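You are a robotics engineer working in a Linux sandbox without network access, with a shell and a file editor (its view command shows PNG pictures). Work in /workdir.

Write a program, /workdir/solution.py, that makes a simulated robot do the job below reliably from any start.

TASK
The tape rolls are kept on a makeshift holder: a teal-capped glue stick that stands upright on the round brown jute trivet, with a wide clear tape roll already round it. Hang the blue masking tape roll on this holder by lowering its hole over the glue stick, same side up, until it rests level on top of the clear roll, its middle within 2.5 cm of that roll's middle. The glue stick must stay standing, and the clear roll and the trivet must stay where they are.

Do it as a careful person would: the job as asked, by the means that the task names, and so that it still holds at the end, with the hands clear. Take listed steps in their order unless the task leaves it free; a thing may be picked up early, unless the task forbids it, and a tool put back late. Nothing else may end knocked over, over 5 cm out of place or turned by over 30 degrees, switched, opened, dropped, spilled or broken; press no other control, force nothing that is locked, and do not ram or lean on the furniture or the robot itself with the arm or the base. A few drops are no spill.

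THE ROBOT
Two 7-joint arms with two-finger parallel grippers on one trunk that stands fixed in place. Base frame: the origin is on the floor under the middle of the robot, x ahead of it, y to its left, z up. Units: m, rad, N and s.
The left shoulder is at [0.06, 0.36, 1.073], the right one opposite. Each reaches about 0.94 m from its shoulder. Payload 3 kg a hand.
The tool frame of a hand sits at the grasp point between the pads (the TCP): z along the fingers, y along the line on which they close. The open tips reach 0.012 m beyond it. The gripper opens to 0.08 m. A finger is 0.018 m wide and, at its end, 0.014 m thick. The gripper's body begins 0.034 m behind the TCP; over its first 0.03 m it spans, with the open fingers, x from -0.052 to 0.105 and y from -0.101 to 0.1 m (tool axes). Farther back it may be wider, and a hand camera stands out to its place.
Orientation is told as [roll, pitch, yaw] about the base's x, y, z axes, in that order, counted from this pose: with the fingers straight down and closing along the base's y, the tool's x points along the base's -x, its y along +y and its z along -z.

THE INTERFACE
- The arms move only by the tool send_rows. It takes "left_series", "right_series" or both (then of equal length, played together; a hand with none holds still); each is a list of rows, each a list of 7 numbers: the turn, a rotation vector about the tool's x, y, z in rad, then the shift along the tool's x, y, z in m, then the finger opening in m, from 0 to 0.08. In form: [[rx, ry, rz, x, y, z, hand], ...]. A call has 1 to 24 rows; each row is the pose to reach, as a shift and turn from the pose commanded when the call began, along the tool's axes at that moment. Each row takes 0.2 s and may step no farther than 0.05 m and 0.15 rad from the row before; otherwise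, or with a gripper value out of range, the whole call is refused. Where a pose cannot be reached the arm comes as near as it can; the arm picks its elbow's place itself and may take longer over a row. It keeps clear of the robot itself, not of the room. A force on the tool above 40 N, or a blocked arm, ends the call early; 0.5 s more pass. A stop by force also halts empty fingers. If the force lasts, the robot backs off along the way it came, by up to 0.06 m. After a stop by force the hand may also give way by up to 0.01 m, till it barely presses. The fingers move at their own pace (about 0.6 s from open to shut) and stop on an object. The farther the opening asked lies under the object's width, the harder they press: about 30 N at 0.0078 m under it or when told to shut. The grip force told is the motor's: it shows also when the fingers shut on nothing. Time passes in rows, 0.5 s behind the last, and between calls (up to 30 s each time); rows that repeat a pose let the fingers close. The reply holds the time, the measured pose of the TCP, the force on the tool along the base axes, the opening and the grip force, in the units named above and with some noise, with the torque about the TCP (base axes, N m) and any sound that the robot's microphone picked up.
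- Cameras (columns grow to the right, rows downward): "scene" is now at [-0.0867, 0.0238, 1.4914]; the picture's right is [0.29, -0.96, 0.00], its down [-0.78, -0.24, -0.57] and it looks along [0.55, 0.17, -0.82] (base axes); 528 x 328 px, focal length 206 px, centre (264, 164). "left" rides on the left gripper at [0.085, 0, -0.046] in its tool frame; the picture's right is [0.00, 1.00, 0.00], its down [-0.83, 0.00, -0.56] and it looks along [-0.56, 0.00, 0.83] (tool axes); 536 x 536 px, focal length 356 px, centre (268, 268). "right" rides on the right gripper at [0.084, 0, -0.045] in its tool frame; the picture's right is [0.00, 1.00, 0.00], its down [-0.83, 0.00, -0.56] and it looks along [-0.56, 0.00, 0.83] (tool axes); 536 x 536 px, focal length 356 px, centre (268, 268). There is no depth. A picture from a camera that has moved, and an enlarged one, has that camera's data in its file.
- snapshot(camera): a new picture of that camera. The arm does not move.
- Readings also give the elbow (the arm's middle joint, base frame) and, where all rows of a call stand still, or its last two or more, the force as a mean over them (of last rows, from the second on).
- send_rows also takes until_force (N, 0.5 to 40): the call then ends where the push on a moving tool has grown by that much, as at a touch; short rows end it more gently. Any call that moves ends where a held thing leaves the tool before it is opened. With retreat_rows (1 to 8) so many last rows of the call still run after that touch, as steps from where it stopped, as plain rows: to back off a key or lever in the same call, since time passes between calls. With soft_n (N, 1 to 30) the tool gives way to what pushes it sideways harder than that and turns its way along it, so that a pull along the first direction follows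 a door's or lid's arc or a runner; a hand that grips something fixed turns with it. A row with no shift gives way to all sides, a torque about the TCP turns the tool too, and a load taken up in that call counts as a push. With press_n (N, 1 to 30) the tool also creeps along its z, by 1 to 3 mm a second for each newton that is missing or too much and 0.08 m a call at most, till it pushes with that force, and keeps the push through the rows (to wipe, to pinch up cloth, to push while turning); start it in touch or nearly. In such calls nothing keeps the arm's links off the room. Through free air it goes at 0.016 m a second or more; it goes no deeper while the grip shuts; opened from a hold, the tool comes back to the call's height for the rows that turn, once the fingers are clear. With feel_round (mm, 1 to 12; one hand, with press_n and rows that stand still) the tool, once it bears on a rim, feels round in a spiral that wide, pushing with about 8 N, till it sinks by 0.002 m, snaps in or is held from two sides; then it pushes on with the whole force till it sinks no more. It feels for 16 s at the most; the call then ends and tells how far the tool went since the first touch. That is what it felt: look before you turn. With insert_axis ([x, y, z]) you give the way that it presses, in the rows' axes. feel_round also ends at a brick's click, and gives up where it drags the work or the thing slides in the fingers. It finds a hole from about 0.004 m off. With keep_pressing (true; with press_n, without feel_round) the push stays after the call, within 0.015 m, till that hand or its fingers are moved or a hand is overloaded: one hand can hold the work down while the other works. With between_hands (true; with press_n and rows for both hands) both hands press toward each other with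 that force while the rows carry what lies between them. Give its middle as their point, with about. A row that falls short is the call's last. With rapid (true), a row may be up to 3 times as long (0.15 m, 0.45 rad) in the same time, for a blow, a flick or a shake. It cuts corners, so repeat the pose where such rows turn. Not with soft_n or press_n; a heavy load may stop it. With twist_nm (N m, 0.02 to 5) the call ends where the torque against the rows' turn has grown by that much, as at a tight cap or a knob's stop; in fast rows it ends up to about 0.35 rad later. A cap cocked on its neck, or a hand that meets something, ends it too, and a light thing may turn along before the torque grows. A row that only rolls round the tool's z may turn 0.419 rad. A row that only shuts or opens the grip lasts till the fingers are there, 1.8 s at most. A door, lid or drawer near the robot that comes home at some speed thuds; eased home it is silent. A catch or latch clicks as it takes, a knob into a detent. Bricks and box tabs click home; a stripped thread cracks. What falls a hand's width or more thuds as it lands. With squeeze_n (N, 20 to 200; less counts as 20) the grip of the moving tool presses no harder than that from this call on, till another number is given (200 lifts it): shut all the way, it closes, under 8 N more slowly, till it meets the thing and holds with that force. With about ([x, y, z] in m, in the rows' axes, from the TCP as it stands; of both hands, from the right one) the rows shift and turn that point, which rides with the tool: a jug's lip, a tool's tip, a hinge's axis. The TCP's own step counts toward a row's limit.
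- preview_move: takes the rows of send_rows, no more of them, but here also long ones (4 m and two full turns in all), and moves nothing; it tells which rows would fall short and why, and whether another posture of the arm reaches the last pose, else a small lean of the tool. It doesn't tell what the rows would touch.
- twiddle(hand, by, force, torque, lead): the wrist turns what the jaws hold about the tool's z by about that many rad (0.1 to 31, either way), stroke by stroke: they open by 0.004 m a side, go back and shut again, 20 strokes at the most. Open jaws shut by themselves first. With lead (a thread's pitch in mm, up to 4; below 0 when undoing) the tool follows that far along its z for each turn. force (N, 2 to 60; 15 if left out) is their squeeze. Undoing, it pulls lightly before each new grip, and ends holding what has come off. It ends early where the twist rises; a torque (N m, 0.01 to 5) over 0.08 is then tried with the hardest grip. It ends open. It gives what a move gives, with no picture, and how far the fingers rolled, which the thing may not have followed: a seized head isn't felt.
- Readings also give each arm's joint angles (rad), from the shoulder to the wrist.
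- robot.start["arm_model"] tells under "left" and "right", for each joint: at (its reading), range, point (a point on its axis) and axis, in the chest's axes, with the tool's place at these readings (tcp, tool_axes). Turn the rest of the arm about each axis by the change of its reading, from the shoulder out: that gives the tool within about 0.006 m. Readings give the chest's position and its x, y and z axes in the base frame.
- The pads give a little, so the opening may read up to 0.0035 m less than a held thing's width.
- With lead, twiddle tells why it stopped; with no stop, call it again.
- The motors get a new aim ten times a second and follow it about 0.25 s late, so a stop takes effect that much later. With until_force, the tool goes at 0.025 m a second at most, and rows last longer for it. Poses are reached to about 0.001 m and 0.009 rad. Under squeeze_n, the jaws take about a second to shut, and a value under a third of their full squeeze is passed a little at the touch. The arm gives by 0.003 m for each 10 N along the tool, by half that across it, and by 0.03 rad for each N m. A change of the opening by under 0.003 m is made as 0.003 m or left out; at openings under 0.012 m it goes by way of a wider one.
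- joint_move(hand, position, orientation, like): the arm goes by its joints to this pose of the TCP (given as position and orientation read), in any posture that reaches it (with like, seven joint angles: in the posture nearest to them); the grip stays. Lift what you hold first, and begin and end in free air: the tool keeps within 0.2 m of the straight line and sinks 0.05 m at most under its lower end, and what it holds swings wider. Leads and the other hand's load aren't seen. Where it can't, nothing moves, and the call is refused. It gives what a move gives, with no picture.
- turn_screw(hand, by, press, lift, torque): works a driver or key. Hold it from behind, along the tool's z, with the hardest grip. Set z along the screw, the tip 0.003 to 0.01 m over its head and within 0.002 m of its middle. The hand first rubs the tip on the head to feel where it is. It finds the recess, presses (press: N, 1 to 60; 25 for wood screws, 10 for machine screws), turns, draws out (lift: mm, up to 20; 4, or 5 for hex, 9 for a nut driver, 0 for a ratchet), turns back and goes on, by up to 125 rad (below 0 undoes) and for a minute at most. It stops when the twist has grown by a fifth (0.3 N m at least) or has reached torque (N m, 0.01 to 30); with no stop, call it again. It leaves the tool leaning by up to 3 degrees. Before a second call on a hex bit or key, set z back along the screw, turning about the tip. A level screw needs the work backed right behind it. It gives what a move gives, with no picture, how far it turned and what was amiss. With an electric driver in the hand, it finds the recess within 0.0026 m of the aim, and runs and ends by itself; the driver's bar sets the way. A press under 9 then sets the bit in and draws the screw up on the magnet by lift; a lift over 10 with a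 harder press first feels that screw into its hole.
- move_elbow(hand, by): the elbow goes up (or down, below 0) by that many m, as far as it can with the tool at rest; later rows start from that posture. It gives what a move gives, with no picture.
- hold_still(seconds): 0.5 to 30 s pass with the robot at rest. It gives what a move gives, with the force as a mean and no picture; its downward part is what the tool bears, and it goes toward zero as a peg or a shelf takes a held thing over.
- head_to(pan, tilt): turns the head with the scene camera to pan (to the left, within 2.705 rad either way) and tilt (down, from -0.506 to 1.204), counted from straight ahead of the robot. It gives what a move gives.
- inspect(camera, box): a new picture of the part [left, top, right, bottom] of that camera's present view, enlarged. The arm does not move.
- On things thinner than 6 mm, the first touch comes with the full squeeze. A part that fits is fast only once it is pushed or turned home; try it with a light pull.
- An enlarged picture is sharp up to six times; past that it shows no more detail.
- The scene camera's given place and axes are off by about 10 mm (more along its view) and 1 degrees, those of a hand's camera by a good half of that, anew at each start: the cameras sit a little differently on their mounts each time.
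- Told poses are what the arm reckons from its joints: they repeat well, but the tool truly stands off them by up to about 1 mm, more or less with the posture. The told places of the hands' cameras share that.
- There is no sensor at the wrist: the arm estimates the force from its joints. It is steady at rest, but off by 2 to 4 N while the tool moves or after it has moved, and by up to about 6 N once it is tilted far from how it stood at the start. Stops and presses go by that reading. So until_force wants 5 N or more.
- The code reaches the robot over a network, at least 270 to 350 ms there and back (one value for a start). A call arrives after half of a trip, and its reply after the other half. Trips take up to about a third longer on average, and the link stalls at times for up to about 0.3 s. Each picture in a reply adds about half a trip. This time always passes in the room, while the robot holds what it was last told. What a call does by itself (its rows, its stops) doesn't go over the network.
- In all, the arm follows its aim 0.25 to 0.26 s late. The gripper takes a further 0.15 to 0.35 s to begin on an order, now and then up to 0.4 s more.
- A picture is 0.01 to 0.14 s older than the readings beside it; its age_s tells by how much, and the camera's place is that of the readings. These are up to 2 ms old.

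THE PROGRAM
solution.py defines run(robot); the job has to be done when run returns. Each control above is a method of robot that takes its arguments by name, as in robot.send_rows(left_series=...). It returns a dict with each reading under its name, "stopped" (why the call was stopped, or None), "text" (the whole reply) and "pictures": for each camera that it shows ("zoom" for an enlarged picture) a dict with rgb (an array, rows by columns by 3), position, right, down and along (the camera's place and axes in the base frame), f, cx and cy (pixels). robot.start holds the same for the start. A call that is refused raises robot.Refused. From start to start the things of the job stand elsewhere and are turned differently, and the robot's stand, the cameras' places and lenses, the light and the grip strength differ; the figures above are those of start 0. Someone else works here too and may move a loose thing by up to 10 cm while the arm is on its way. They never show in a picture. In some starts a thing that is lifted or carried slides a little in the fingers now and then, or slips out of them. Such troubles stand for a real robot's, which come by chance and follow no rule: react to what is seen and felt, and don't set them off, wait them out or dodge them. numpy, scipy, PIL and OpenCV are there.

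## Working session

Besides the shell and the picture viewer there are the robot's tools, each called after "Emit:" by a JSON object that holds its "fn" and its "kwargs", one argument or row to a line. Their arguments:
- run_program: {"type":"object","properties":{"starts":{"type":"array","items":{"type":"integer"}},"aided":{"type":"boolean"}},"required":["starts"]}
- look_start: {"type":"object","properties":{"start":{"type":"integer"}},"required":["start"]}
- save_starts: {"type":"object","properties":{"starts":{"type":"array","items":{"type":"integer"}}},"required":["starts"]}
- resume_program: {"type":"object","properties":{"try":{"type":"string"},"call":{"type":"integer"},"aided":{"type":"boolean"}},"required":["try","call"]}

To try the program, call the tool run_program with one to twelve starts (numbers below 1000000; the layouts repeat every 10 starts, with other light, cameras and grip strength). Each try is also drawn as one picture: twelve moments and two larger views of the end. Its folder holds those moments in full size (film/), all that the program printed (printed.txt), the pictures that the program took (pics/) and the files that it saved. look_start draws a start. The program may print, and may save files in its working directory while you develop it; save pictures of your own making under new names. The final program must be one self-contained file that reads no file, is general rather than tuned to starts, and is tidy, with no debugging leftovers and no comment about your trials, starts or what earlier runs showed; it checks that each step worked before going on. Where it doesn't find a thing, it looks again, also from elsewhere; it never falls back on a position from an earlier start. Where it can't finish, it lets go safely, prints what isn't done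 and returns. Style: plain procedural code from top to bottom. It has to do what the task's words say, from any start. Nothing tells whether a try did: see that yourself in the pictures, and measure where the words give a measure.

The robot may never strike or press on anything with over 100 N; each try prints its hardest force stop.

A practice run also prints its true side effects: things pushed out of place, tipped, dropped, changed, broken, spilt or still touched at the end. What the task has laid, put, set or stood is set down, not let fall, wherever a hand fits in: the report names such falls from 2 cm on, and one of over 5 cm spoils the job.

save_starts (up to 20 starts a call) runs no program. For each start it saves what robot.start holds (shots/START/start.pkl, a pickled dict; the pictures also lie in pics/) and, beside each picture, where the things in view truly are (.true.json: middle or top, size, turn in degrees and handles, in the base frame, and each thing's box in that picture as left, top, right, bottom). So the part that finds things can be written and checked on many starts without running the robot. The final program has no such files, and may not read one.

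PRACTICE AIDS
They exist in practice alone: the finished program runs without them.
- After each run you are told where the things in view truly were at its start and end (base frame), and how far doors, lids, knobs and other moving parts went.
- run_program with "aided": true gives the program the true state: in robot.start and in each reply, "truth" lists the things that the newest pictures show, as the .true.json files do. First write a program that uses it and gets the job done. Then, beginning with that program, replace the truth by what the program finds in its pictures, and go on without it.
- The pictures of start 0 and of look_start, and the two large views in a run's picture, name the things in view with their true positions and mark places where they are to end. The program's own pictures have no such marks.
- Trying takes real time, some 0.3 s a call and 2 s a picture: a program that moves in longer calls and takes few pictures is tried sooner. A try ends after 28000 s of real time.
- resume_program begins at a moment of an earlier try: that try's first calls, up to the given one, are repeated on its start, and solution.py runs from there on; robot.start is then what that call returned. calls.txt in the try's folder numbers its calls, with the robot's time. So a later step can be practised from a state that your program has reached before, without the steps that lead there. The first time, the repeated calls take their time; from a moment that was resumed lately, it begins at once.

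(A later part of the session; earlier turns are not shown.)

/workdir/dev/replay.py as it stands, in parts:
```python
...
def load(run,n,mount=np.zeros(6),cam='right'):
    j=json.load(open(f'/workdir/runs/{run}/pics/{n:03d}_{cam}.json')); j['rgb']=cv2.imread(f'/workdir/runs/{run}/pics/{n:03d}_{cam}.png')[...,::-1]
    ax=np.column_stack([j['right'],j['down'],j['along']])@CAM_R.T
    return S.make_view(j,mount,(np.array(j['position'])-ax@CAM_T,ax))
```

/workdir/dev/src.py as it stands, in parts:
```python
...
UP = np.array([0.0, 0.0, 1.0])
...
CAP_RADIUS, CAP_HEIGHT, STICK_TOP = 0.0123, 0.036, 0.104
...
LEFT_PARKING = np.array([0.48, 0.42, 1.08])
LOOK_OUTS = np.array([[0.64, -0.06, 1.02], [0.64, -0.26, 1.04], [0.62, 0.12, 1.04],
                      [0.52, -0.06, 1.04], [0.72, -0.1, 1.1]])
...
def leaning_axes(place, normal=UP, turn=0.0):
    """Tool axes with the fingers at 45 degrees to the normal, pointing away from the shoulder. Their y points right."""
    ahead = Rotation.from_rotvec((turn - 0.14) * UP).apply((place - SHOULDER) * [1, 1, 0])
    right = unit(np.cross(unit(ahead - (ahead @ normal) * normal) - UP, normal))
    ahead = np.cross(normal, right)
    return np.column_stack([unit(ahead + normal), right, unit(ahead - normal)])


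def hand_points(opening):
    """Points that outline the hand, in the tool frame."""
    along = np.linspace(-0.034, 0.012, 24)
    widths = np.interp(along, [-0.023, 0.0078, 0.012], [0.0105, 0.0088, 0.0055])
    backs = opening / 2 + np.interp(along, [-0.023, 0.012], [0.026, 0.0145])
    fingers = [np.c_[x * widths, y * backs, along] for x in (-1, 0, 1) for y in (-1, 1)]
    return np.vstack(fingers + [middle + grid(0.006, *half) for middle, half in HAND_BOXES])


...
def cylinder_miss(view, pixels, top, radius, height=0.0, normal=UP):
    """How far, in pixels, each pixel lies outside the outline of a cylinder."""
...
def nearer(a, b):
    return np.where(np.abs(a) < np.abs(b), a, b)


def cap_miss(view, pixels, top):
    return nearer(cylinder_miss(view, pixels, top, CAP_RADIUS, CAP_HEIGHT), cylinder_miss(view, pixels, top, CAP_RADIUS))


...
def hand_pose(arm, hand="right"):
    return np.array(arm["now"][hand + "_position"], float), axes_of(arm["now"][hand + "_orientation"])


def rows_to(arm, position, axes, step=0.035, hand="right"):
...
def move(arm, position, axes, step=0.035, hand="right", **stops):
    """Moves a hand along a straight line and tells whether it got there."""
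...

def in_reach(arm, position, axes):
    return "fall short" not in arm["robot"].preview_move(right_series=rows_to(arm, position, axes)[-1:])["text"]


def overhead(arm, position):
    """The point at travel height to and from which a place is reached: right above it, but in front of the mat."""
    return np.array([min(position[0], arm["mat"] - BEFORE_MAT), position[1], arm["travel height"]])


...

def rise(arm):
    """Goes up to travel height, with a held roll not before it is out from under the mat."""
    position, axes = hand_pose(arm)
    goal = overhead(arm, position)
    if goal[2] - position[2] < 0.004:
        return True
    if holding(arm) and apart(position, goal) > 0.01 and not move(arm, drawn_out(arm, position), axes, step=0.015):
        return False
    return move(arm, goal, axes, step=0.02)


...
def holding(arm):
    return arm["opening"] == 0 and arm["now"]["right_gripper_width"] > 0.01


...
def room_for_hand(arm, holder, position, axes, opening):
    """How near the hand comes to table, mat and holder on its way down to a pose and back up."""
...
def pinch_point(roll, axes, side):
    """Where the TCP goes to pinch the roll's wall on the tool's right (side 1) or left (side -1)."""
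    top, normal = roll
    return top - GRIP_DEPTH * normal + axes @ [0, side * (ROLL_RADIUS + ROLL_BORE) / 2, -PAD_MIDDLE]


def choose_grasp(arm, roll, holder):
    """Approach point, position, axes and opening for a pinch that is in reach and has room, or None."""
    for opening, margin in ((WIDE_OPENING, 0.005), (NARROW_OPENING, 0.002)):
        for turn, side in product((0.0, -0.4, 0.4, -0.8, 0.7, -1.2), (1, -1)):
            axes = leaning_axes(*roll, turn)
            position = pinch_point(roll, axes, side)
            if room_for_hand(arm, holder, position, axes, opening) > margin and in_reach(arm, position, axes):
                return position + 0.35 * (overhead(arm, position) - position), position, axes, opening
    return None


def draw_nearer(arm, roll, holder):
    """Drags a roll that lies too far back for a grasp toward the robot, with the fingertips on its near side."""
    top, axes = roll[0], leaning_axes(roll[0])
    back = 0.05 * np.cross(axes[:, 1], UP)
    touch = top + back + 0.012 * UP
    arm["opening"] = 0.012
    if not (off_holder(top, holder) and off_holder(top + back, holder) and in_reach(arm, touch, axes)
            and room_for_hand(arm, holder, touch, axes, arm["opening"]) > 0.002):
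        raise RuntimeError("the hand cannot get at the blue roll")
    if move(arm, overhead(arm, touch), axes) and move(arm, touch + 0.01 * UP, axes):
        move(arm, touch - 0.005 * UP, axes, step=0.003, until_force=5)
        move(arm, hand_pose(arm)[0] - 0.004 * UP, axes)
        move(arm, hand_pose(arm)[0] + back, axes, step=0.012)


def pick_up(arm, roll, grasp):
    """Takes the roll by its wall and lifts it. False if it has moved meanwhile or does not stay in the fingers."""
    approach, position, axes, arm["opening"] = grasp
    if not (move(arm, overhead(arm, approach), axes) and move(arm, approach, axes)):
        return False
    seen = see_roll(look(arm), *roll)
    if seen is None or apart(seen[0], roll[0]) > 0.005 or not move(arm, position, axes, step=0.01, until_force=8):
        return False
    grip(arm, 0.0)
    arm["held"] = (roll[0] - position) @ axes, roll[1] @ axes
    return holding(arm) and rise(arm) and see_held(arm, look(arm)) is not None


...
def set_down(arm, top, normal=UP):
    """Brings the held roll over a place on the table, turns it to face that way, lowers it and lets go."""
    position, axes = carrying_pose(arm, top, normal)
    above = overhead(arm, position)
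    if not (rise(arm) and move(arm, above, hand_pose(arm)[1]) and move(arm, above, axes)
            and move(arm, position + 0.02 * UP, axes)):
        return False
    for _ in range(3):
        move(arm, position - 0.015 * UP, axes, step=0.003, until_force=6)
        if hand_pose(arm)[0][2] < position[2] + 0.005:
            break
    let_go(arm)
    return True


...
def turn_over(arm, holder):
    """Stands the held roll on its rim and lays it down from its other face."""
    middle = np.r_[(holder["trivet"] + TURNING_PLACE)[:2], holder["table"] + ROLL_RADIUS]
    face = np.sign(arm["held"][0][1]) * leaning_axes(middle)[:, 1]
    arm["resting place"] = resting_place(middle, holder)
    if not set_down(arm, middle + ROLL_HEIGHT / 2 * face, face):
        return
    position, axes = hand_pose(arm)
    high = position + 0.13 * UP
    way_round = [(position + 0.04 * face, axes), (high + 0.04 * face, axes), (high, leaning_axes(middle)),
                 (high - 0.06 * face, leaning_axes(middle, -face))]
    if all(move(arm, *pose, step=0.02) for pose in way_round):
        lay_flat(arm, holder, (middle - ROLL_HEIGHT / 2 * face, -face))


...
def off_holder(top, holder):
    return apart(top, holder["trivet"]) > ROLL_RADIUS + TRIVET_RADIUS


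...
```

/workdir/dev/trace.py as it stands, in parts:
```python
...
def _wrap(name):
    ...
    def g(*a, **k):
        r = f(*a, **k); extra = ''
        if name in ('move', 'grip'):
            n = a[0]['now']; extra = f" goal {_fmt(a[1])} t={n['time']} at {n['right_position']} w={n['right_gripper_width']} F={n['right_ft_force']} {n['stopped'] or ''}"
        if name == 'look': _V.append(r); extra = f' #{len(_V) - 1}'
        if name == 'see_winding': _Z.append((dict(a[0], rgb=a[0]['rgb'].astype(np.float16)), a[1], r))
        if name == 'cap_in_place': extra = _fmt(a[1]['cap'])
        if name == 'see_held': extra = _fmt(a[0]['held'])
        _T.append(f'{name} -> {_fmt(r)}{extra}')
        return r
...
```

```bash
cd /workdir && cat dev/kin.py; cat dev/prelude.py; cat /tmp/cov.py; python3 - <<'E'
import json,glob
for k in range(10):
    f=glob.glob(f'shots/{k}/**/*scene*.true.json',recursive=True)
    d=json.load(open(f[0]))
    things=d if isinstance(d,list) else d.get('things',d)
    print(k,[(t['name'][:14],[round(v,3) for v in (t.get('middle') or t.get('top'))]) for t in things if 'tape' in t['name'] or 'trivet' in t['name']])
E
```

```text
import pickle, numpy as np
from scipy.spatial.transform import Rotation as Rot
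from scipy.optimize import least_squares
d=pickle.load(open('/workdir/shots/0/start.pkl','rb'))
CH=np.array(d['chest position'])
def fk(hand,q):
    m=d['arm_model'][hand]
    R=np.eye(3); t=np.zeros(3)
    for a,p,q0,qi in zip(m['axis'],m['point'],m['at'],q):
        a=np.array(a)/np.linalg.norm(a); p=np.array(p)
        Ri=Rot.from_rotvec(a*(qi-q0)).as_matrix()
        t=t+R@(p-Ri@p); R=R@Ri
    return R@np.array(m['tcp'])+t+CH, R@np.array(m['tool_axes']).T
def ik(hand,p,R,q0):
    m=d['arm_model'][hand]; rg=np.array(m['range'])
    def f(q):
        pp,RR=fk(hand,q)
        return np.r_[pp-p,0.3*Rot.from_matrix(RR@R.T).as_rotvec(),0.0005*(q-q0)]
    r=least_squares(f,np.clip(q0,rg[:,0]+.01,rg[:,1]-.01),bounds=(rg[:,0],rg[:,1]))
    return r.x,np.linalg.norm(r.fun[:6])
def tool(az,lean):
    # camera on the far side; fingers lean away along azimuth az
    u=np.array([np.cos(az),np.sin(az),0]); up=np.array([0,0,1.])
    z=-up*np.cos(lean)+u*np.sin(lean); x=u*np.cos(lean)+up*np.sin(lean)
    return np.column_stack([x,np.cross(z,x),z])
if __name__=='__main__':
    S=np.array([.06,-.36])
    for name,c,zs in [('H1',(.83,.05),(.838,.91)),('H0',(.78,.1),(.838,.91)),('H3',(.73,.05),(.838,.91)),('H83_15',(.83,.15),(.838,.91)),('R1',(.882,-.151),(.785,.91)),('R8',(.667,-.102),(.785,))]:
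        c=np.array(c); az0=np.arctan2(*(c-S)[::-1])
        for lean in (0,15,20,25,30,35,40):
          out=[]
          for daz in (0,20,40):
            az=az0+np.radians(daz)
            R=tool(az,np.radians(lean))
            side=np.array([np.sin(az),-np.cos(az)])*(-1)   # grip on the left wall
            g=c+0.047*side
            for z in zs[:1]:
                q,e=ik('right',np.r_[g,z],R,np.array([.4,.7,0,1.2,0,1.5,-3.1]))
                out.append('e%.3f q4 %.2f q7 %.2f'%(e,q[3],q[6]))
          print(name,lean,' | '.join(out))


# ---- practice prelude: lays the roll at an awkward place first
_SPOTS = {(762, -107): (0.0, -0.127), (882, -151): (0.118, -0.2), (802, -114): (0.145, -0.2), (769, -158): (0.13, -0.2),
          (764, -144): (0.1, -0.115), (717, -140): (-0.08, -0.33), (704, -73): (-0.1, -0.1), (780, -127): (0.152, -0.227),
          (667, -102): (-0.17, -0.25), (784, -121): (0.157, -0.22)}
_real = run
class _Later:
    def __init__(s, robot, now): s.r = robot; s.start = now; s.Refused = robot.Refused
    def __getattr__(s, k): return getattr(s.r, k)
def run(robot):
    t = robot.start['truth']; t = t['things'] if isinstance(t, dict) else t
    c = [x for x in t if x['name'] == 'masking tape'][0]['centre']
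    rel = _SPOTS[min(_SPOTS, key=lambda k: np.hypot(k[0] - c[0] * 1e3, k[1] - c[1] * 1e3))]
    arm = {"robot": robot, "now": robot.start, "opening": 0.08, "mount": np.zeros(6), "travel height": 0.0, "mat": np.inf}
    move(arm, LEFT_PARKING, hand_pose(arm, "left")[1], hand="left")
    holder = find_holder(arm, None); near = None
    for _ in range(6):
        roll = find_roll(arm, holder, near); near = roll[0]
        if not pick_up(arm, roll, holder): continue
        arm['mat'] = holder['rim'][0] + 0.1565
        top = np.r_[holder['rim'][:2] + rel, holder['table'] + ROLL_HEIGHT]
        p, a = level_pose(arm, top); o = overhead(arm, p)
        if move(arm, o, a) and move(arm, np.r_[o[:2], p[2] + 0.012], a) and move(arm, p + 0.006 * UP, a, step=0.015):
            move(arm, p - 0.003 * UP, a, step=0.003, until_force=6); let_go(arm); rise(arm); break
    arm['opening'] = 0.08; move(arm, np.array([.58, -.2, 1.0]), leaning_axes(LOOK_OUTS[0]))
    _T.append(f'======== prelude over, roll at {rel}'); print('roll laid at', rel)
    _real(_Later(robot, arm['now']))
import sys,numpy as np,time
sys.path.insert(0,'/workdir/dev')
import src as S
from multiprocessing import Pool
S.in_reach=lambda *a:True
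def one(a):
    hx,rx,ry=a
    h=np.array([hx,0.05,0.76]); holder={'cap':h+S.STICK_TOP*S.UP,'rim':h+S.CLEAR_TOP*S.UP,'trivet':h+S.TRIVET_EDGE*S.UP,'table':0.76}
    arm={'mat':hx+0.1565,'travel height':0.91}
    top=h+[rx,ry,0.025]
    if np.hypot(rx,ry)<0.122: return '  -  '
    g=S.choose_grasp(arm,(top,S.UP),holder)
    if g is None: return 'NONE '
    p,ax,o=g
    side='R' if (p-top)@ax[:,1]>0 else 'L'
    a0=S.leaning_axes(top); turn=np.arctan2(np.cross(a0[:,1],ax[:,1])[2],a0[:,1]@ax[:,1])
    return (side if o>0.03 else side.lower())+'%+.1f'%turn
if __name__=='__main__':
  for hx in (0.73,0.83):
    ys=np.arange(-0.10,-0.35,-0.02)
    print(hx,' '.join('%5.2f'%y for y in ys))
    with Pool(8) as P:
      for rx in (0.16,0.15,0.14,0.12,0.10,0.08,0.04,0,-0.04,-0.08,-0.12,-0.2):
        print('%5.2f'%rx,' '.join(P.map(one,[(hx,rx,y) for y in ys])))Traceback (most recent call last):
  File "<stdin>", line 6, in <module>
TypeError: 'NoneType' object is not iterable
```

```bash
cd /workdir && cat > /tmp/sw.py <<'E'
import sys; sys.path.insert(0,'/workdir/dev')
import numpy as np, kin, src as S
from scipy.optimize import least_squares
from scipy.spatial.transform import Rotation as Rot
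rg=np.array(kin.d['arm_model']['right']['range'])
def ik3(p,R,q0,q3):
    def f(q):
        pp,RR=kin.fk('right',q)
        return np.r_[pp-p,0.3*Rot.from_matrix(RR@R.T).as_rotvec(),0.05*(q[2]-q3)]
    r=least_squares(f,q0); return r.x,np.linalg.norm(r.fun)
q0=np.array([0.386, 0.44, -0.3, 2.347, -0.131, -0.405, -2.873])
for p in ([0.684,-0.288,0.78],[0.60,-0.2,0.78],[0.52,-0.15,0.78]):
  p=np.array(p)
  for turn in (0,-0.4,0.4,-0.8,0.7,-1.2,1.2):
    R=S.leaning_axes(p,S.UP,turn); out=[]
    for q3 in (-1.2,-0.8,-0.4,0,0.4,0.8,1.2):
        q=q0.copy()
        for s in np.linspace(q0[2],q3,4): q,e=ik3(p,R,q,s)
        out.append('%5.2f/%5.2f/%5.2f%s'%(q[4],q[5],q[6],'*' if ((q<rg[:,0])|(q>rg[:,1])).any() or e>1e-3 else ' '))
    print(p,'%4.1f'%turn,' '.join(out))
E
python3 /tmp/sw.py; python3 - <<'E'
import json,glob
f=glob.glob(f'/workdir/shots/0/**/*scene*.true.json',recursive=True)
print(json.load(open(f[0]))[:2] if isinstance(json.load(open(f[0])),list) else str(json.load(open(f[0])))[:600])
E
```

```text
[ 0.684 -0.288  0.78 ]  0.0 -0.65/-0.88/-1.43* -0.40/-0.68/-2.12* -0.05/-0.62/-2.70*  0.26/-0.64/-3.20*  0.50/-0.72/-3.64*  0.65/-0.87/-4.10*  0.63/-1.12/-4.63*
[ 0.684 -0.288  0.78 ] -0.4 -1.01/-0.47/-0.87   0.04/-0.33/-2.11   0.89/-0.42/-3.08   1.11/-0.61/-3.53*  1.10/-0.83/-3.78*  0.97/-1.09/-4.03*  0.72/-1.38/-4.39*
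[ 0.684 -0.288  0.78 ]  0.4 -0.64/-1.21/-1.73* -0.75/-0.94/-2.21* -0.69/-0.75/-2.61* -0.49/-0.63/-3.03* -0.17/-0.57/-3.53   0.29/-0.58/-4.18*  0.69/-0.76/-4.96*
[ 0.684 -0.288  0.78 ] -0.8  1.44/ 0.55/-2.59  -0.85/ 0.20/-1.04  -1.32/ 0.45/-0.80  -1.53/ 0.65/-0.76  -1.70/ 0.85/-0.77  -1.89/ 1.11/-0.82  -2.23/ 1.52/-1.00 
[ 0.684 -0.288  0.78 ]  0.7 -0.72/-1.39/-1.91* -0.99/-1.10/-2.25* -1.12/-0.84/-2.50* -1.16/-0.61/-2.73* -0.98/-0.40/-3.15  -0.07/-0.31/-4.17*  1.06/-0.45/-5.47*
[ 0.684 -0.288  0.78 ] -1.2  3.64/-1.15/-4.71*  3.17/-1.13/-4.55*  2.72/-1.14/-4.40*  2.28/-1.20/-4.25*  1.87/-1.31/-4.15*  1.46/-1.46/-4.12*  1.05/-1.60/-4.19*
[ 0.684 -0.288  0.78 ]  1.2 -0.92/-1.57/-2.11* -1.32/-1.33/-2.26* -1.66/-1.09/-2.29* -2.04/-0.89/-2.19* -2.52/-0.75/-1.94* -3.12/-0.70/-1.57* -3.78/-0.75/-1.16*
[ 0.6  -0.2   0.78]  0.0 -0.54/-1.00/-1.49* -0.28/-0.80/-2.22* -0.00/-0.76/-2.74*  0.22/-0.79/-3.14*  0.40/-0.85/-3.52*  0.54/-0.99/-3.97*  0.53/-1.25/-4.59*
[ 0.6  -0.2   0.78] -0.4 -0.74/-0.56/-1.10   0.13/-0.45/-2.15   0.71/-0.55/-2.86   0.92/-0.71/-3.27*  0.96/-0.92/-3.55*  0.89/-1.18/-3.85*  0.63/-1.52/-4.31*
[ 0.6  -0.2   0.78]  0.4 -0.55/-1.34/-1.78* -0.65/-1.05/-2.36* -0.57/-0.88/-2.76* -0.42/-0.77/-3.13* -0.18/-0.71/-3.54*  0.17/-0.71/-4.10*  0.57/-0.88/-4.89*
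[ 0.6  -0.2   0.78] -0.8  4.01/-0.48/-5.53*  2.96/-0.41/-4.61*  2.10/-0.53/-3.89*  1.70/-0.76/-3.68*  1.46/-1.02/-3.67*  1.20/-1.33/-3.78*  0.81/-1.68/-4.06*
[ 0.6  -0.2   0.78]  0.7 -0.64/-1.53/-1.99* -0.91/-1.19/-2.44* -0.99/-0.92/-2.73* -0.96/-0.71/-3.00* -0.76/-0.53/-3.40  -0.16/-0.43/-4.13*  0.77/-0.54/-5.22*
[ 0.6  -0.2   0.78] -1.2  1.07/ 0.75/-2.04  -0.48/ 0.48/-1.03  -0.96/ 0.68/-0.74  -1.20/ 0.86/-0.63  -1.38/ 1.05/-0.58  -1.59/ 1.30/-0.56  -1.94/ 1.74/-0.63 
[ 0.6  -0.2   0.78]  1.2 -0.88/-1.71/-2.28* -1.28/-1.37/-2.51* -1.58/-1.07/-2.58* -1.87/-0.82/-2.51* -2.32/-0.63/-2.24* -3.03/-0.54/-1.69* -3.88/-0.60/-1.01*
[ 0.52 -0.15  0.78]  0.0 -0.47/-1.13/-1.44* -0.21/-0.92/-2.26*  0.02/-0.89/-2.74*  0.20/-0.92/-3.10*  0.35/-0.98/-3.45*  0.46/-1.11/-3.89*  0.44/-1.39/-4.62*
[ 0.52 -0.15  0.78] -0.4 -0.63/-0.65/-1.15*  0.17/-0.55/-2.14   0.64/-0.66/-2.74*  0.82/-0.81/-3.10*  0.88/-1.00/-3.38*  0.83/-1.27/-3.71*  0.54/-1.65/-4.29*
[ 0.52 -0.15  0.78]  0.4 -0.45/-1.48/-1.76* -0.57/-1.17/-2.45* -0.50/-1.00/-2.87* -0.38/-0.90/-3.20* -0.19/-0.84/-3.57*  0.10/-0.82/-4.07*  0.50/-1.00/-4.92*
[ 0.52 -0.15  0.78] -0.8  4.13/-0.38/-5.68*  2.81/-0.32/-4.39*  1.83/-0.49/-3.50   1.56/-0.76/-3.41*  1.39/-1.04/-3.46*  1.17/-1.38/-3.60*  0.75/-1.81/-3.98*
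[ 0.52 -0.15  0.78]  0.7 -0.55/-1.66/-2.01* -0.85/-1.28/-2.58* -0.90/-1.00/-2.90* -0.86/-0.81/-3.17* -0.68/-0.64/-3.53* -0.20/-0.53/-4.15*  0.64/-0.63/-5.16*
[ 0.52 -0.15  0.78] -1.2  3.81/-0.78/-4.98*  3.10/-0.70/-4.43*  2.51/-0.77/-3.97*  2.09/-0.94/-3.69*  1.77/-1.17/-3.56*  1.45/-1.48/-3.54*  1.00/-1.88/-3.72*
[ 0.52 -0.15  0.78]  1.2 -0.82/-1.84/-2.39* -1.26/-1.41/-2.70* -1.52/-1.07/-2.79* -1.75/-0.80/-2.76* -2.13/-0.56/-2.53  -2.93/-0.43/-1.84* -3.96/-0.51/-0.91*
{'time_s': 0.0, 'things': [{'name': 'masking tape', 'centre': [0.762, -0.107, 0.772], 'size': [0.112, 0.112, 0.025], 'yaw': 154.0, 'tilt': 0, 'foot_top_z': [0.76, 0.785], 'box': [330, 107, 355, 126]}, {'name': 'wide tape roll', 'centre': [0.78, 0.1, 0.79], 'size': [0.084, 0.082, 0.046], 'yaw': -90.0, 'tilt': 0, 'foot_top_z': [0.767, 0.813], 'box': [293, 94, 311, 112]}, {'name': 'glue stick cap', 'centre': [0.78, 0.1, 0.849], 'size': [0.025, 0.024, 0.031], 'yaw': -90.0, 'tilt': 0, 'foot_top_z': [0.833, 0.864], 'box': [301, 89, 307, 98]}, {'name': 'glue stick', 'centre': [0.78, 0.1, 0.808], 'siz
```

```bash
cd /workdir && cat dev/src.py > solution.py && cat >> solution.py <<'E'


def run(robot):
    arm = {"robot": robot, "now": robot.start, "opening": 0.04, "mount": np.zeros(6), "travel height": 0.91, "mat": np.inf}
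    move(arm, LEFT_PARKING, hand_pose(arm, "left")[1], hand="left")
    move(arm, LOOK_OUTS[0], leaning_axes(LOOK_OUTS[0]))
    for x, y in [(0.66, -0.1), (0.62, -0.05), (0.58, -0.1), (0.54, -0.15), (0.58, -0.2), (0.62, -0.25), (0.66, -0.28), (0.70, -0.28), (0.56, -0.28), (0.5, -0.2), (0.6, 0.0)]:
        top = np.array([x, y, 0.785])
        axes = leaning_axes(top); right = axes[:, 1]
        ok = move(arm, top - 0.08 * np.cross(UP, right) + 0.015 * right + 0.13 * UP, axes)
        out = []
        for turn in (0.0, -0.4, 0.4, -0.8, 0.7, -1.2):
            a = leaning_axes(top, UP, turn)
            out.append('%.1f:' % turn + ''.join('Y' if in_reach(arm, pinch_point((top, UP), a, s), a) else '-' for s in (1, -1)))
        print(x, y, ok, np.round(arm['now']['right_joint angles'], 2).tolist(), ' '.join(out))
        move(arm, LOOK_OUTS[0], leaning_axes(LOOK_OUTS[0]))
E
```

```text
(no output)
```

Emit:
{"fn": "run_program", "kwargs": {
  "starts": [1],
  "aided": true
}}

```text
start 1: the program ran to its end; ended at 119 s after 157 calls; force stops 0; side effects: none; picture: runs/020_start1/film.png
truly, at the start (base frame, m): masking tape middle [0.882, -0.151, 0.772], turned 151.0 degrees; wide tape roll middle [0.83, 0.05, 0.79], turned -90.0 degrees; glue stick cap middle [0.83, 0.05, 0.849], turned -90.0 degrees; glue stick middle [0.83, 0.05, 0.808], turned -90.0 degrees; round jute trivet middle [0.83, 0.05, 0.763], turned -90.0 degrees; pen stand with a star middle [1.009, 0.292, 0.802], turned -114.0 degrees
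truly, at the end (base frame, m): masking tape middle [0.882, -0.151, 0.772], turned 151.0 degrees; wide tape roll middle [0.83, 0.05, 0.79], turned -90.0 degrees; glue stick cap middle [0.83, 0.05, 0.849], turned -90.0 degrees; glue stick middle [0.83, 0.05, 0.808], turned -90.0 degrees; round jute trivet middle [0.83, 0.05, 0.763], turned -90.0 degrees
0.66 -0.1 True [0.02, 0.28, 0.31, 2.19, -2.47, 0.14, -0.68] 0.0:YY -0.4:YY 0.4:YY -0.8:YY 0.7:YY -1.2:YY
0.62 -0.05 True [0.13, 0.25, 0.3, 2.23, -2.51, 0.14, -0.63] 0.0:YY -0.4:YY 0.4:YY -0.8:YY 0.7:YY -1.2:YY
0.58 -0.1 True [0.17, 0.1, 0.24, 2.41, -2.72, 0.17, -0.38] 0.0:YY -0.4:YY 0.4:YY -0.8:YY 0.7:YY -1.2:YY
0.54 -0.15 True [0.29, -0.04, 0.08, 2.59, -2.82, 0.21, -0.25] 0.0:YY -0.4:YY 0.4:YY -0.8:YY 0.7:YY -1.2:YY
0.58 -0.2 True [0.23, 0.01, 0.02, 2.52, -2.78, 0.18, -0.29] 0.0:YY -0.4:YY 0.4:YY -0.8:YY 0.7:YY -1.2:YY
0.62 -0.25 True [0.16, 0.08, -0.01, 2.43, -2.76, 0.16, -0.32] 0.0:YY -0.4:YY 0.4:YY -0.8:YY 0.7:YY -1.2:YY
0.66 -0.28 True [0.07, 0.16, 0.01, 2.32, -2.74, 0.14, -0.34] 0.0:YY -0.4:YY 0.4:YY -0.8:YY 0.7:YY -1.2:YY
0.7 -0.28 True [0.07, 0.26, -0.0, 2.19, -2.66, 0.11, -0.42] 0.0:YY -0.4:YY 0.4:YY -0.8:YY 0.7:YY -1.2:YY
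0.56 -0.28 True [0.5, -0.09, -0.4, 2.65, -2.76, 0.22, -0.34] 0.0:YY -0.4:YY 0.4:YY -0.8:YY 0.7:YY -1.2:YY
0.5 -0.2 True [0.71, -0.22, -0.46, 2.78, -2.68, 0.25, -0.48] 0.0:YY -0.4:YY 0.4:YY -0.8:YY 0.7:YY -1.2:YY
0.6 0.0 True [0.45, 0.26, 0.06, 2.19, -2.56, 0.12, -0.54] 0.0:YY -0.4:YY 0.4:YY -0.8:YY 0.7:YY -1.2:YY
```

```bash
cd /workdir && sed -i "s/ F={n\['right_ft_force'\]} / F={n['right_ft_force']} q={np.round(n['right_joint angles'], 2).tolist()} /" dev/trace.py && grep -n "q=" dev/trace.py | cut -c1-250; cat dev/src.py > solution.py && cat >> solution.py <<'E'


def run(robot):
    arm = {"robot": robot, "now": robot.start, "opening": 0.0, "mount": np.zeros(6), "travel height": 0.91, "mat": np.inf}
    def say(t): print(t, arm['now']['time'], arm['now']['right_position'], arm['now']['right_joint angles'], arm['now']['right_gripper_width'], arm['now']['stopped'])
    say('start'); p, a = hand_pose(arm); low = np.r_[p[:2], 0.785]
    move(arm, p + 0.12 * UP, a); say('up')
    for k in range(3):
        q = arm['now']['right_joint angles']
        arm['now'] = robot.joint_move(hand='right', position=arm['now']['right_position'], orientation=arm['now']['right_orientation'], like=list(q[:4]) + [q[6], -q[5], q[4]])
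        say('flip'); print(arm['now']['text'][-500:])
    move(arm, p, a); say('down')
    print(robot.preview_move(right_series=rows_to(arm, low, a))['text'][:600])
    move(arm, low + 0.02 * UP, a); say('low')
E
```

```text
17:            n = a[0]['now']; extra = f" goal {_fmt(a[1])} t={n['time']} at {n['right_position']} w={n['right_gripper_width']} F={n['right_ft_force']} q={np.round(n['right_joint angles'], 2).tolist()} {n['stopped'] or ''}"
```

Emit:
{"fn": "resume_program", "kwargs": {
  "try": "017_start13",
  "call": 45,
  "aided": true
}}

```text
start 13: the program crashed; ended at 91 s after 2 calls; force stops 0; side effects: masking tape is still touched; picture: runs/021_start13/film.png
truly, at the start (base frame, m): masking tape middle [0.769, -0.158, 0.772], turned -131.0 degrees; wide tape roll middle [0.73, 0.05, 0.79], turned -90.0 degrees; glue stick cap middle [0.73, 0.05, 0.849], turned -90.0 degrees; glue stick middle [0.73, 0.05, 0.808], turned -90.0 degrees; round jute trivet middle [0.73, 0.05, 0.763], turned -90.0 degrees; pen stand with a star middle [0.909, 0.292, 0.802], turned -114.0 degrees
truly, at the end (base frame, m): masking tape middle [0.683, -0.242, 1.025], turned -158.0 degrees; wide tape roll middle [0.73, 0.05, 0.79], turned -90.0 degrees; white tape liner middle [0.935, -0.343, 0.832], its own corners [[0.941, -0.319, 0.831], [0.899, -0.392, 0.829], [0.918, -0.377, 0.831], [0.977, -0.305, 0.838]], 100% lying open; white tape liner middle [0.971, -0.31, 0.835], its own corners [[0.941, -0.272, 0.835], [0.991, -0.351, 0.83], [1.0, -0.346, 0.834], [0.964, -0.285, 0.84]], 100% lying open; white tape liner middle [0.987, -0.268, 0.839], its own corners [[0.986, -0.234, 0.838], [0.97, -0.296, 0.837], [0.992, -0.279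, 0.838], [0.992, -0.232, 0.838]], 100% lying open; white tape liner middle [0.988, -0.344, 0.831], its own corners [[0.984, -0.336, 0.831], [0.966, -0.362, 0.831], [1.015, -0.342, 0.832], [1.016, -0.332, 0.83]], 100% lying open; wood chip middle [0.91, -0.07, 0.838], turned -115.0 degrees; craft stick middle [0.995, -0.291, 0.831], turned -40.0 degrees; bead middle [0.983, -0.38, 0.835], turned -140.0 degrees; bead middle [0.987, -0.372, 0.835], turned -140.0 degrees; craft stick middle [1.002, -0.241, 0.838], turned -81.0 degrees; bead middle [0.991, -0.379, 0.835], turned -140.0 degrees; craft stick middle [1.005, -0.252, 0.84], turned -168.0 degrees; bead middle [0.995, -0.37, 0.835], turned -140.0 degrees; white tape liner middle [1.002, -0.318, 0.83], its own corners [[0.996, -0.316, 0.83], [1.0, -0.323, 0.83], [1.007, -0.321, 0.83], [1.006, -0.313, 0.83]], 100% lying open; bead box lid middle [1.006, -0.381, 0.857], turned to -0.0 degrees (shut 0.0, open 150.0)
truly, parts that move: bead box lid turns from 0 (shut) to 150 (open) degrees: -0 at the start, -0 to -0 on the way, -0 at the end
start 88.5 [0.6839, -0.2883, 0.9118] [0.71, 0.548, -0.752, 2.286, -0.649, -0.459, -2.278] 0.0178 None
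up 90.9 [0.684, -0.2871, 1.0312] [0.257, 0.147, -0.264, 2.293, -0.792, -0.098, -2.347] 0.0178 None
Traceback (most recent call last):
  File "solution.py", line 740, in run
    arm['now'] = robot.joint_move(hand='right', position=arm['now']['right_position'], orientation=arm['now']['right_orientation'], like=list(q[:4]) + [q[6], -q[5], q[4]])
                 ~~~~~~~~~~~~~~~~^^^^^^^^^^^^^^^^^^^^^^^^^^^^^^^^^^^^^^^^^^^^^^^^^^^^^^^^^^^^^^^^^^^^^^^^^^^^^^^^^^^^^^^^^^^^^^^^^^^^^^^^^^^^^^^^^^^^^^^^^^^^^^^^^^^^^^^^^^
Refused: it found no way there; nothing moved
```

```bash
cd /workdir && cat dev/src.py > solution.py && cat >> solution.py <<'E'


def run(robot):
    arm = {"robot": robot, "now": robot.start, "opening": 0.0, "mount": np.zeros(6), "travel height": 0.91, "mat": np.inf}
    def say(t): print(t, arm['now']['time'], arm['now']['right_position'], arm['now']['right_joint angles'], arm['now']['right_gripper_width'], arm['now']['stopped'])
    say('start'); p, a = hand_pose(arm); low = np.r_[p[:2], 0.785]
    high = p + 0.12 * UP
    move(arm, high, a); say('up')
    def lean(turn, less):
        ax = leaning_axes(p, UP, turn)
        return Rotation.from_rotvec(-less * ax[:, 1]).as_matrix() @ ax
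    for turn, less in ((0, 0.5), (-0.7, 0.5), (-0.7, 0), (0, 0)):
        move(arm, high, lean(turn, less)); say(f'{turn} {less} {lean(turn, less)[:, 2].round(2)}')
    move(arm, p, a); say('down')
    print(robot.preview_move(right_series=rows_to(arm, low, a))['text'][:600])
    move(arm, low + 0.02 * UP, a); say('low')
    move(arm, high, a); say('up')
    for like in ([0.3, 0.15, -0.3, 2.3, -0.5, -0.1, -2.6], [0.2, 0.1, 0.2, 2.3, -2.6, 0.2, -0.5]):
        try:
            arm['now'] = robot.joint_move(hand='right', position=arm['now']['right_position'], orientation=arm['now']['right_orientation'], like=like)
            say('flip')
        except robot.Refused as e: print('refused', e)
E
```

```text
(no output)
```

Emit:
{"fn": "resume_program", "kwargs": {
  "try": "017_start13",
  "call": 45,
  "aided": true
}}

```text
start 13: the program ran to its end; ended at 108 s after 11 calls; force stops 0; side effects: masking tape is still touched; picture: runs/022_start13/film.png
truly, at the start (base frame, m): masking tape middle [0.769, -0.158, 0.772], turned -131.0 degrees; wide tape roll middle [0.73, 0.05, 0.79], turned -90.0 degrees; glue stick cap middle [0.73, 0.05, 0.849], turned -90.0 degrees; glue stick middle [0.73, 0.05, 0.808], turned -90.0 degrees; round jute trivet middle [0.73, 0.05, 0.763], turned -90.0 degrees; pen stand with a star middle [0.909, 0.292, 0.802], turned -114.0 degrees
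truly, at the end (base frame, m): masking tape middle [0.682, -0.242, 1.024], turned -158.0 degrees; wide tape roll middle [0.73, 0.05, 0.79], turned -90.0 degrees; white tape liner middle [0.935, -0.343, 0.832], its own corners [[0.941, -0.319, 0.831], [0.899, -0.392, 0.829], [0.918, -0.377, 0.831], [0.977, -0.305, 0.838]], 100% lying open; white tape liner middle [0.971, -0.31, 0.835], its own corners [[0.941, -0.272, 0.835], [0.991, -0.351, 0.83], [1.0, -0.346, 0.834], [0.964, -0.285, 0.84]], 100% lying open; white tape liner middle [0.987, -0.268, 0.839], its own corners [[0.986, -0.234, 0.838], [0.97, -0.296, 0.837], [0.992, -0.279, 0.838], [0.992, -0.232, 0.838]], 100% lying open; white tape liner middle [0.988, -0.344, 0.831], its own corners [[0.984, -0.336, 0.831], [0.966, -0.362, 0.831], [1.015, -0.342, 0.832], [1.016, -0.332, 0.83]], 100% lying open; wood chip middle [0.91, -0.07, 0.838], turned -115.0 degrees; craft stick middle [0.995, -0.291, 0.831], turned -40.0 degrees; bead middle [0.983, -0.38, 0.835], turned -140.0 degrees; bead middle [0.987, -0.372, 0.835], turned -140.0 degrees; bead middle [0.987, -0.387, 0.835], turned -140.0 degrees; craft stick middle [1.002, -0.241, 0.838], turned -81.0 degrees; bead middle [0.991, -0.379, 0.835], turned -140.0 degrees; craft stick middle [1.005, -0.252, 0.84], turned -168.0 degrees; bead middle [0.995, -0.37, 0.835], turned -140.0 degrees; white tape liner middle [1.002, -0.318, 0.83], its own corners [[0.996, -0.316, 0.83], [1.0, -0.323, 0.83], [1.007, -0.321, 0.83], [1.006, -0.313, 0.83]], 100% lying open
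start 88.5 [0.6839, -0.2883, 0.9118] [0.71, 0.548, -0.752, 2.286, -0.649, -0.459, -2.278] 0.0178 None
up 90.9 [0.6841, -0.2876, 1.031] [0.258, 0.148, -0.267, 2.293, -0.796, -0.099, -2.344] 0.0178 None
0 0.5 [ 0.28 -0.01 -0.96] 93.6 [0.6834, -0.2889, 1.0328] [-0.096, 0.155, 0.22, 2.066, -0.117, 0.642, -2.92] 0.0178 None
-0.7 0.5 [ 0.21 -0.19 -0.96] 95.6 [0.6847, -0.2879, 1.0314] [0.033, 0.197, 0.131, 1.974, -0.342, 0.817, -2.042] 0.0178 None
-0.7 0 [ 0.53 -0.47 -0.71] 97.3 [0.6838, -0.2884, 1.0313] [0.173, 0.15, 0.033, 2.115, -1.131, 0.688, -1.365] 0.0178 None
0 0 [ 0.71 -0.02 -0.71] 99.3 [0.6835, -0.2886, 1.0326] [0.009, 0.143, -0.03, 2.21, -1.278, 0.002, -1.854] 0.0178 None
down 101.1 [0.6846, -0.2881, 0.9119] [-0.197, 0.431, 0.218, 1.977, -2.375, 0.038, -0.845] 0.0178 None
every row is in reach
low 103.0 [0.6835, -0.2879, 0.8049] [-0.326, 0.677, 0.387, 1.936, -2.641, 0.237, -0.695] 0.0178 None
up 106.3 [0.6829, -0.2877, 1.0306] [-0.005, 0.152, -0.023, 2.25, -1.065, -0.073, -2.117] 0.0178 None
flip 108.0 [0.6828, -0.287, 1.0302] [0.356, 0.145, -0.344, 2.325, -0.621, -0.119, -2.501] 0.0178 None
refused it found no way there; nothing moved
```

```bash
cd /workdir && cp dev/src.py dev/src_v4.py && python3 - <<'E'
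s=open('dev/src.py').read()
def rep(a,b):
    global s
    assert s.count(a)==1,(a,s.count(a)); s=s.replace(a,b)
rep('''def hand_points(opening):''','''def steep_axes(place, turn=0.0):
    return leaning_axes(place, UP, turn) @ Rotation.from_rotvec([0, -0.7, 0]).as_matrix()


def hand_points(opening):''')
rep('''def in_reach(arm, position, axes):
    return "fall short" not in arm["robot"].preview_move(right_series=rows_to(arm, position, axes)[-1:])["text"]


''','')
rep('''def rise(arm):''','''def preview(arm, position, axes):
    rows = rows_to(arm, overhead(arm, position), axes)[-23:] + rows_to(arm, position, axes)[-1:]
    return arm["robot"].preview_move(right_series=rows)["text"]


def get_in_reach(arm, position, axes):
    """Whether the hand can go over a pose and down to it. A wrist that is bent the wrong way is swung round first."""
    verdict = preview(arm, position, axes)
    for turn in (0.0, -1.2):
        if "another posture of the arm reaches" in verdict:
            move(arm, overhead(arm, position) + 0.1 * UP, steep_axes(position, turn))
            verdict = preview(arm, position, axes)
    return "fall short" not in verdict


def rise(arm):''')
rep("> margin and in_reach(arm, position, axes):","> margin and get_in_reach(arm, position, axes):")
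rep('''    if not (off_holder(top, holder) and off_holder(top + back, holder) and in_reach(arm, touch, axes)
''','''    if not (off_holder(top, holder) and off_holder(top + back, holder) and get_in_reach(arm, touch, axes)
''')
rep('''    if not (rise(arm) and move(arm, above, hand_pose(arm)[1]) and move(arm, above, axes)
            and move(arm, position + 0.02 * UP, axes)):
        return False
''','''    if not (rise(arm) and move(arm, above, hand_pose(arm)[1]) and get_in_reach(arm, position, axes)
            and move(arm, above, axes) and move(arm, position + 0.02 * UP, axes)):
        return False
''')
rep("(high, leaning_axes(middle)),","(high, steep_axes(middle)),")
rep('''    return nearer(cylinder_miss(view, pixels, top, CAP_RADIUS, CAP_HEIGHT), cylinder_miss(view, pixels, top, CAP_RADIUS))''',
'''    return nearer(cylinder_miss(view, pixels, top, CAP_RADIUS, CAP_HEIGHT),
                  cylinder_miss(view, pixels, top, CAP_RADIUS))''')
open('dev/src.py','w').write(s)
t=open('dev/trace.py').read()
t=t.replace(' in_reach ',' get_in_reach preview ')
open('dev/trace.py','w').write(t)
E
grep -n "in_reach" dev/src.py
cat dev/src.py dev/trace.py > solution.py && cat >> solution.py <<'E'


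def _run(robot):
    arm = {"robot": robot, "now": robot.start, "opening": 0.0, "mount": np.zeros(6), "travel height": 0.91, "mat": np.inf}
    p, a = hand_pose(arm)
    print(preview(arm, np.array([1.3, -0.3, 0.78]), a))
    for x, y in [(0.684, -0.288), (0.6, -0.25), (0.52, -0.15), (0.5, -0.3), (0.58, 0.0), (0.66, -0.15), (0.62, -0.35)]:
        far = np.array([0.85, -0.2, 0.93]); move(arm, far, leaning_axes(far))
        low = np.array([x, y, 0.80]); a = leaning_axes(low); above = overhead(arm, low)
        move(arm, above, a); q0 = np.round(arm['now']['right_joint angles'], 2).tolist(); t = arm['now']['time']
        r = get_in_reach(arm, low, a)
        print(x, y, q0, r, move(arm, above, a), move(arm, low, a), np.round(arm['now']['right_joint angles'], 2).tolist(), round(arm['now']['time'] - t, 1))
        rise(arm)
E
```

```text
404:def get_in_reach(arm, position, axes):
555:            if room_for_hand(arm, holder, position, axes, opening) > margin and get_in_reach(arm, position, axes):
566:    if not (off_holder(top, holder) and off_holder(top + back, holder) and get_in_reach(arm, touch, axes)
640:    if not (rise(arm) and move(arm, above, hand_pose(arm)[1]) and get_in_reach(arm, position, axes)
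```

Emit:
{"fn": "resume_program", "kwargs": {
  "try": "017_start13",
  "call": 45,
  "aided": true
}}

```text
start 13: the program ran to its end; ended at 174 s after 47 calls; force stops 0; side effects: masking tape is still touched; picture: runs/023_start13/film.png
truly, at the start (base frame, m): masking tape middle [0.769, -0.158, 0.772], turned -131.0 degrees; wide tape roll middle [0.73, 0.05, 0.79], turned -90.0 degrees; glue stick cap middle [0.73, 0.05, 0.849], turned -90.0 degrees; glue stick middle [0.73, 0.05, 0.808], turned -90.0 degrees; round jute trivet middle [0.73, 0.05, 0.763], turned -90.0 degrees; pen stand with a star middle [0.909, 0.292, 0.802], turned -114.0 degrees
truly, at the end (base frame, m): masking tape middle [0.627, -0.304, 0.902], turned -167.0 degrees; wide tape roll middle [0.73, 0.05, 0.79], turned -90.0 degrees; bead box lid middle [1.006, -0.381, 0.857], turned to -0.0 degrees (shut 0.0, open 150.0); clear bead box middle [1.006, -0.381, 0.842], turned -140.0 degrees; glue stick cap middle [0.73, 0.05, 0.849], turned -90.0 degrees; glue stick middle [0.73, 0.05, 0.808], turned -90.0 degrees; round jute trivet middle [0.73, 0.05, 0.763], turned -90.0 degrees
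truly, parts that move: bead box lid turns from 0 (shut) to 150 (open) degrees: -0 at the start, -0 to -0 on the way, -0 at the end
right hand would fall short: row 9, 10, 11, 12, 13, 14, 15, 16, 17, 18, 19 (row 9: the arm is stretched; short by 0.012 m and 0.0 rad; no clear posture reaches the last pose from here)
0.684 -0.288 [0.88, 0.63, -0.92, 2.28, -0.66, -0.47, -2.12] True True False [0.45, 0.74, -0.31, 2.24, 0.04, -0.58, -2.86] 7.8
0.6 -0.25 [0.71, 0.34, -0.46, 2.6, 0.08, -0.53, -2.95] True True False [0.72, 0.42, -0.49, 2.58, 0.02, -0.58, -2.88] 6.2
0.52 -0.15 [-0.92, 0.35, 1.24, 2.47, -2.37, 0.36, -0.97] True True True [-0.71, 0.74, 0.98, 2.44, -2.63, 0.66, -0.95] 3.0
0.5 -0.3 [-1.74, 0.09, 1.81, 2.6, -2.66, 0.25, -0.47] True True True [-1.0, 0.56, 0.97, 2.61, -2.74, 0.66, -0.72] 3.5
0.58 0.0 [-0.48, 0.73, 1.07, 2.13, -2.13, 0.5, -1.44] True True True [-0.37, 0.98, 0.93, 2.05, -2.42, 0.61, -1.28] 3.1
0.66 -0.15 [-0.67, 0.66, 0.98, 2.1, -2.09, 0.44, -1.41] True True True [-0.59, 0.94, 0.88, 2.02, -2.42, 0.56, -1.24] 3.3
0.62 -0.35 [-1.04, 0.42, 0.98, 2.31, -2.27, 0.32, -1.08] True True True [-0.96, 0.76, 0.88, 2.26, -2.57, 0.58, -0.99] 3.0
```

```bash
cd /workdir && head -22 runs/023_start13/trace.txt | cut -c1-300
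```

```text
preview -> right hand would fall short: row 9, 10, 11, 12, 13, 14, 15, 16, 17, 18, 19 (row 9: the arm is stretched; short by 0.012 m and 0.0 rad; no clear posture reaches the last pose from here)
move -> True goal [0.85, -0.2, 0.93] t=91.0 at [0.8498, -0.1997, 0.9301] w=0.0178 F=[-0.1, 1.7, -0.2] q=[0.19, 0.77, -0.08, 1.57, -0.76, 0.02, -2.3] 
move -> True goal [0.684, -0.288, 0.91] t=93.0 at [0.6837, -0.288, 0.9094] w=0.0178 F=[0.0, 1.0, -0.8] q=[0.88, 0.63, -0.92, 2.28, -0.66, -0.47, -2.12] 
preview -> right hand would fall short: row 2 (row 2: joint 6 at its end (1 is at the shoulder); short by 0.012 m and 0.0 rad; another posture of the arm reaches the last pose)
move -> True goal [0.684, -0.288, 1.01] t=95.8 at [0.6838, -0.2879, 1.0104] w=0.0178 F=[0.8, 1.6, -1.4] q=[-0.29, 0.28, 0.44, 1.92, -0.16, 0.89, -2.89] 
preview -> every row is in reach
get_in_reach -> True
move -> True goal [0.684, -0.288, 0.91] t=99.0 at [0.6837, -0.2876, 0.9098] w=0.0178 F=[-0.1, 2.1, -0.6] q=[0.99, 0.76, -1.09, 2.23, -0.87, -0.55, -1.83] 
move -> False goal [0.684, -0.288, 0.8] t=100.8 at [0.6844, -0.2878, 0.8105] w=0.0178 F=[0.2, 1.6, -1.1] q=[0.45, 0.74, -0.31, 2.24, 0.04, -0.58, -2.86] 
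move -> True goal [0.6844, -0.2878, 0.91] t=102.7 at [0.6846, -0.2887, 0.909] w=0.0178 F=[-0.4, 1.3, -0.7] q=[0.53, 0.46, -0.4, 2.34, 0.01, -0.39, -2.89] 
move -> True goal [0.85, -0.2, 0.93] t=104.9 at [0.85, -0.1996, 0.9312] w=0.0178 F=[-0.3, 3.0, -1.5] q=[0.41, 0.78, -0.25, 1.64, -0.01, -0.04, -2.89] 
move -> True goal [0.6, -0.25, 0.91] t=107.3 at [0.5995, -0.2503, 0.9105] w=0.0178 F=[0.7, 2.4, -2.0] q=[0.71, 0.34, -0.46, 2.6, 0.08, -0.53, -2.95] 
preview -> right hand would fall short: row 2 (row 2: joint 6 at its end (1 is at the shoulder); short by 0.088 m and 0.0 rad; another posture of the arm reaches the last pose)
move -> True goal [0.6, -0.25, 1.01] t=109.7 at [0.6007, -0.2491, 1.01] w=0.0178 F=[-0.7, 0.5, 0.1] q=[1.2, 0.08, -1.0, 2.2, 0.08, 0.82, -3.05] 
preview -> every row is in reach
get_in_reach -> True
move -> True goal [0.6, -0.25, 0.91] t=112.2 at [0.6005, -0.2505, 0.9098] w=0.0178 F=[-0.3, 1.7, -0.6] q=[0.53, 0.32, -0.25, 2.59, 0.21, -0.54, -3.1] 
move -> False goal [0.6, -0.25, 0.8] t=113.5 at [0.6003, -0.2491, 0.8902] w=0.0178 F=[0.8, 3.0, -0.5] q=[0.72, 0.42, -0.49, 2.58, 0.02, -0.58, -2.88] 
move -> True goal [0.6003, -0.2491, 0.91] t=114.5 at [0.6007, -0.2494, 0.9091] w=0.0178 F=[0.5, 2.3, -0.8] q=[0.76, 0.35, -0.52, 2.6, 0.04, -0.53, -2.91] 
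move -> True goal [0.85, -0.2, 0.93] t=117.2 at [0.8504, -0.2009, 0.9307] w=0.0178 F=[0.4, 2.9, 0.2] q=[0.38, 0.78, -0.23, 1.64, -0.07, -0.03, -2.84] 
move -> True goal [0.52, -0.15, 0.91] t=122.1 at [0.5203, -0.1488, 0.9096] w=0.0178 F=[-0.2, 2.6, 0.9] q=[-0.92, 0.35, 1.24, 2.47, -2.37, 0.36, -0.97] 
preview -> every row is in reach
```

```bash
cd /workdir && python3 - <<'E'
s=open('dev/src.py').read()
def rep(a,b):
    global s
    assert s.count(a)==1,(a,s.count(a)); s=s.replace(a,b)
i=s.index('def preview(arm'); j=s.index('def rise(arm)')
s=s[:i]+'''def go_over(arm, position, axes):
    """Goes to the point overhead of a pose and tells whether the hand can reach down to that pose from there.

    A wrist that is bent the wrong way for it is swung round, higher up and with the fingers pointing steeply down.
    """
    above = overhead(arm, position)
    for swing in ([], [0.0, -1.2], [0.0]):
        for turn in swing:
            move(arm, above + 0.1 * UP, steep_axes(position, turn))
        arrived = move(arm, above, axes)
        verdict = arm["robot"].preview_move(right_series=rows_to(arm, position, axes)[-1:])["text"]
        if "another posture of the arm reaches" not in verdict:
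            break
    return arrived and "fall short" not in verdict


'''+s[j:]
rep("> margin and get_in_reach(arm, position, axes):","> margin and go_over(arm, position, axes):")
rep('''    if not (off_holder(top, holder) and off_holder(top + back, holder) and get_in_reach(arm, touch, axes)
            and room_for_hand(arm, holder, touch, axes, arm["opening"]) > 0.002):
        raise RuntimeError("the hand cannot get at the blue roll")
    if move(arm, overhead(arm, touch), axes) and move(arm, touch + 0.01 * UP, axes):
''','''    if not (off_holder(top, holder) and off_holder(top + back, holder)
            and room_for_hand(arm, holder, touch, axes, arm["opening"]) > 0.002):
        raise RuntimeError("the hand cannot get at the blue roll")
    if go_over(arm, touch, axes) and move(arm, touch + 0.01 * UP, axes):
''')
rep('''    if not (move(arm, overhead(arm, approach), axes) and move(arm, approach, axes)):''','''    if not (go_over(arm, approach, axes) and move(arm, approach, axes)):''')
rep('''    above = overhead(arm, position)
    if not (rise(arm) and move(arm, above, hand_pose(arm)[1]) and get_in_reach(arm, position, axes)
            and move(arm, above, axes) and move(arm, position + 0.02 * UP, axes)):
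        return False
''','''    if not (rise(arm) and move(arm, overhead(arm, position), hand_pose(arm)[1]) and go_over(arm, position, axes)
            and holding(arm) and move(arm, position + 0.02 * UP, axes)):
        return False
''')
open('dev/src.py','w').write(s)
t=open('dev/trace.py').read()
t=t.replace(' get_in_reach preview ',' go_over ')
open('dev/trace.py','w').write(t)
E
cat dev/src.py dev/trace.py > solution.py && cat >> solution.py <<'E'


def _run(robot):
    arm = {"robot": robot, "now": robot.start, "opening": 0.0, "mount": np.zeros(6), "travel height": 0.91, "mat": np.inf}
    def q(): return np.round(arm['now']['right_joint angles'], 2).tolist()
    for x, y in [(0.684, -0.288), (0.6, -0.25), (0.52, -0.15), (0.5, -0.3), (0.56, -0.05), (0.66, -0.15), (0.62, -0.35), (0.55, -0.22), (0.64, -0.2)]:
        low = np.array([x, y, 0.80]); a = leaning_axes(low); above = overhead(arm, low)
        move(arm, above + 0.1 * UP, steep_axes(low, 0.0))
        move(arm, above, a); q0 = q(); t = arm['now']['time']
        r = go_over(arm, low, a)
        print(x, y, q0, r, move(arm, low, a), q(), round(arm['now']['time'] - t, 1))
        rise(arm)
    for x, y in [(0.66, -0.22), (0.66, -0.12), (0.76, -0.22)]:
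      for side in (1, -1):
        low = np.array([x, y, 0.89]); above = overhead(arm, low)
        move(arm, above + 0.1 * UP, steep_axes(low, 0.0)); move(arm, above, leaning_axes(low)); q0 = q(); t = arm['now']['time']
        a = leaning_axes(low, side * leaning_axes(low)[:, 1]); arm['travel height'] = 0.98; low[2] = 0.94
        r = go_over(arm, low, a); arm['travel height'] = 0.91
        print('standing', side, x, y, q0, r, q(), round(arm['now']['time'] - t, 1))
E
```

```text
(no output)
```

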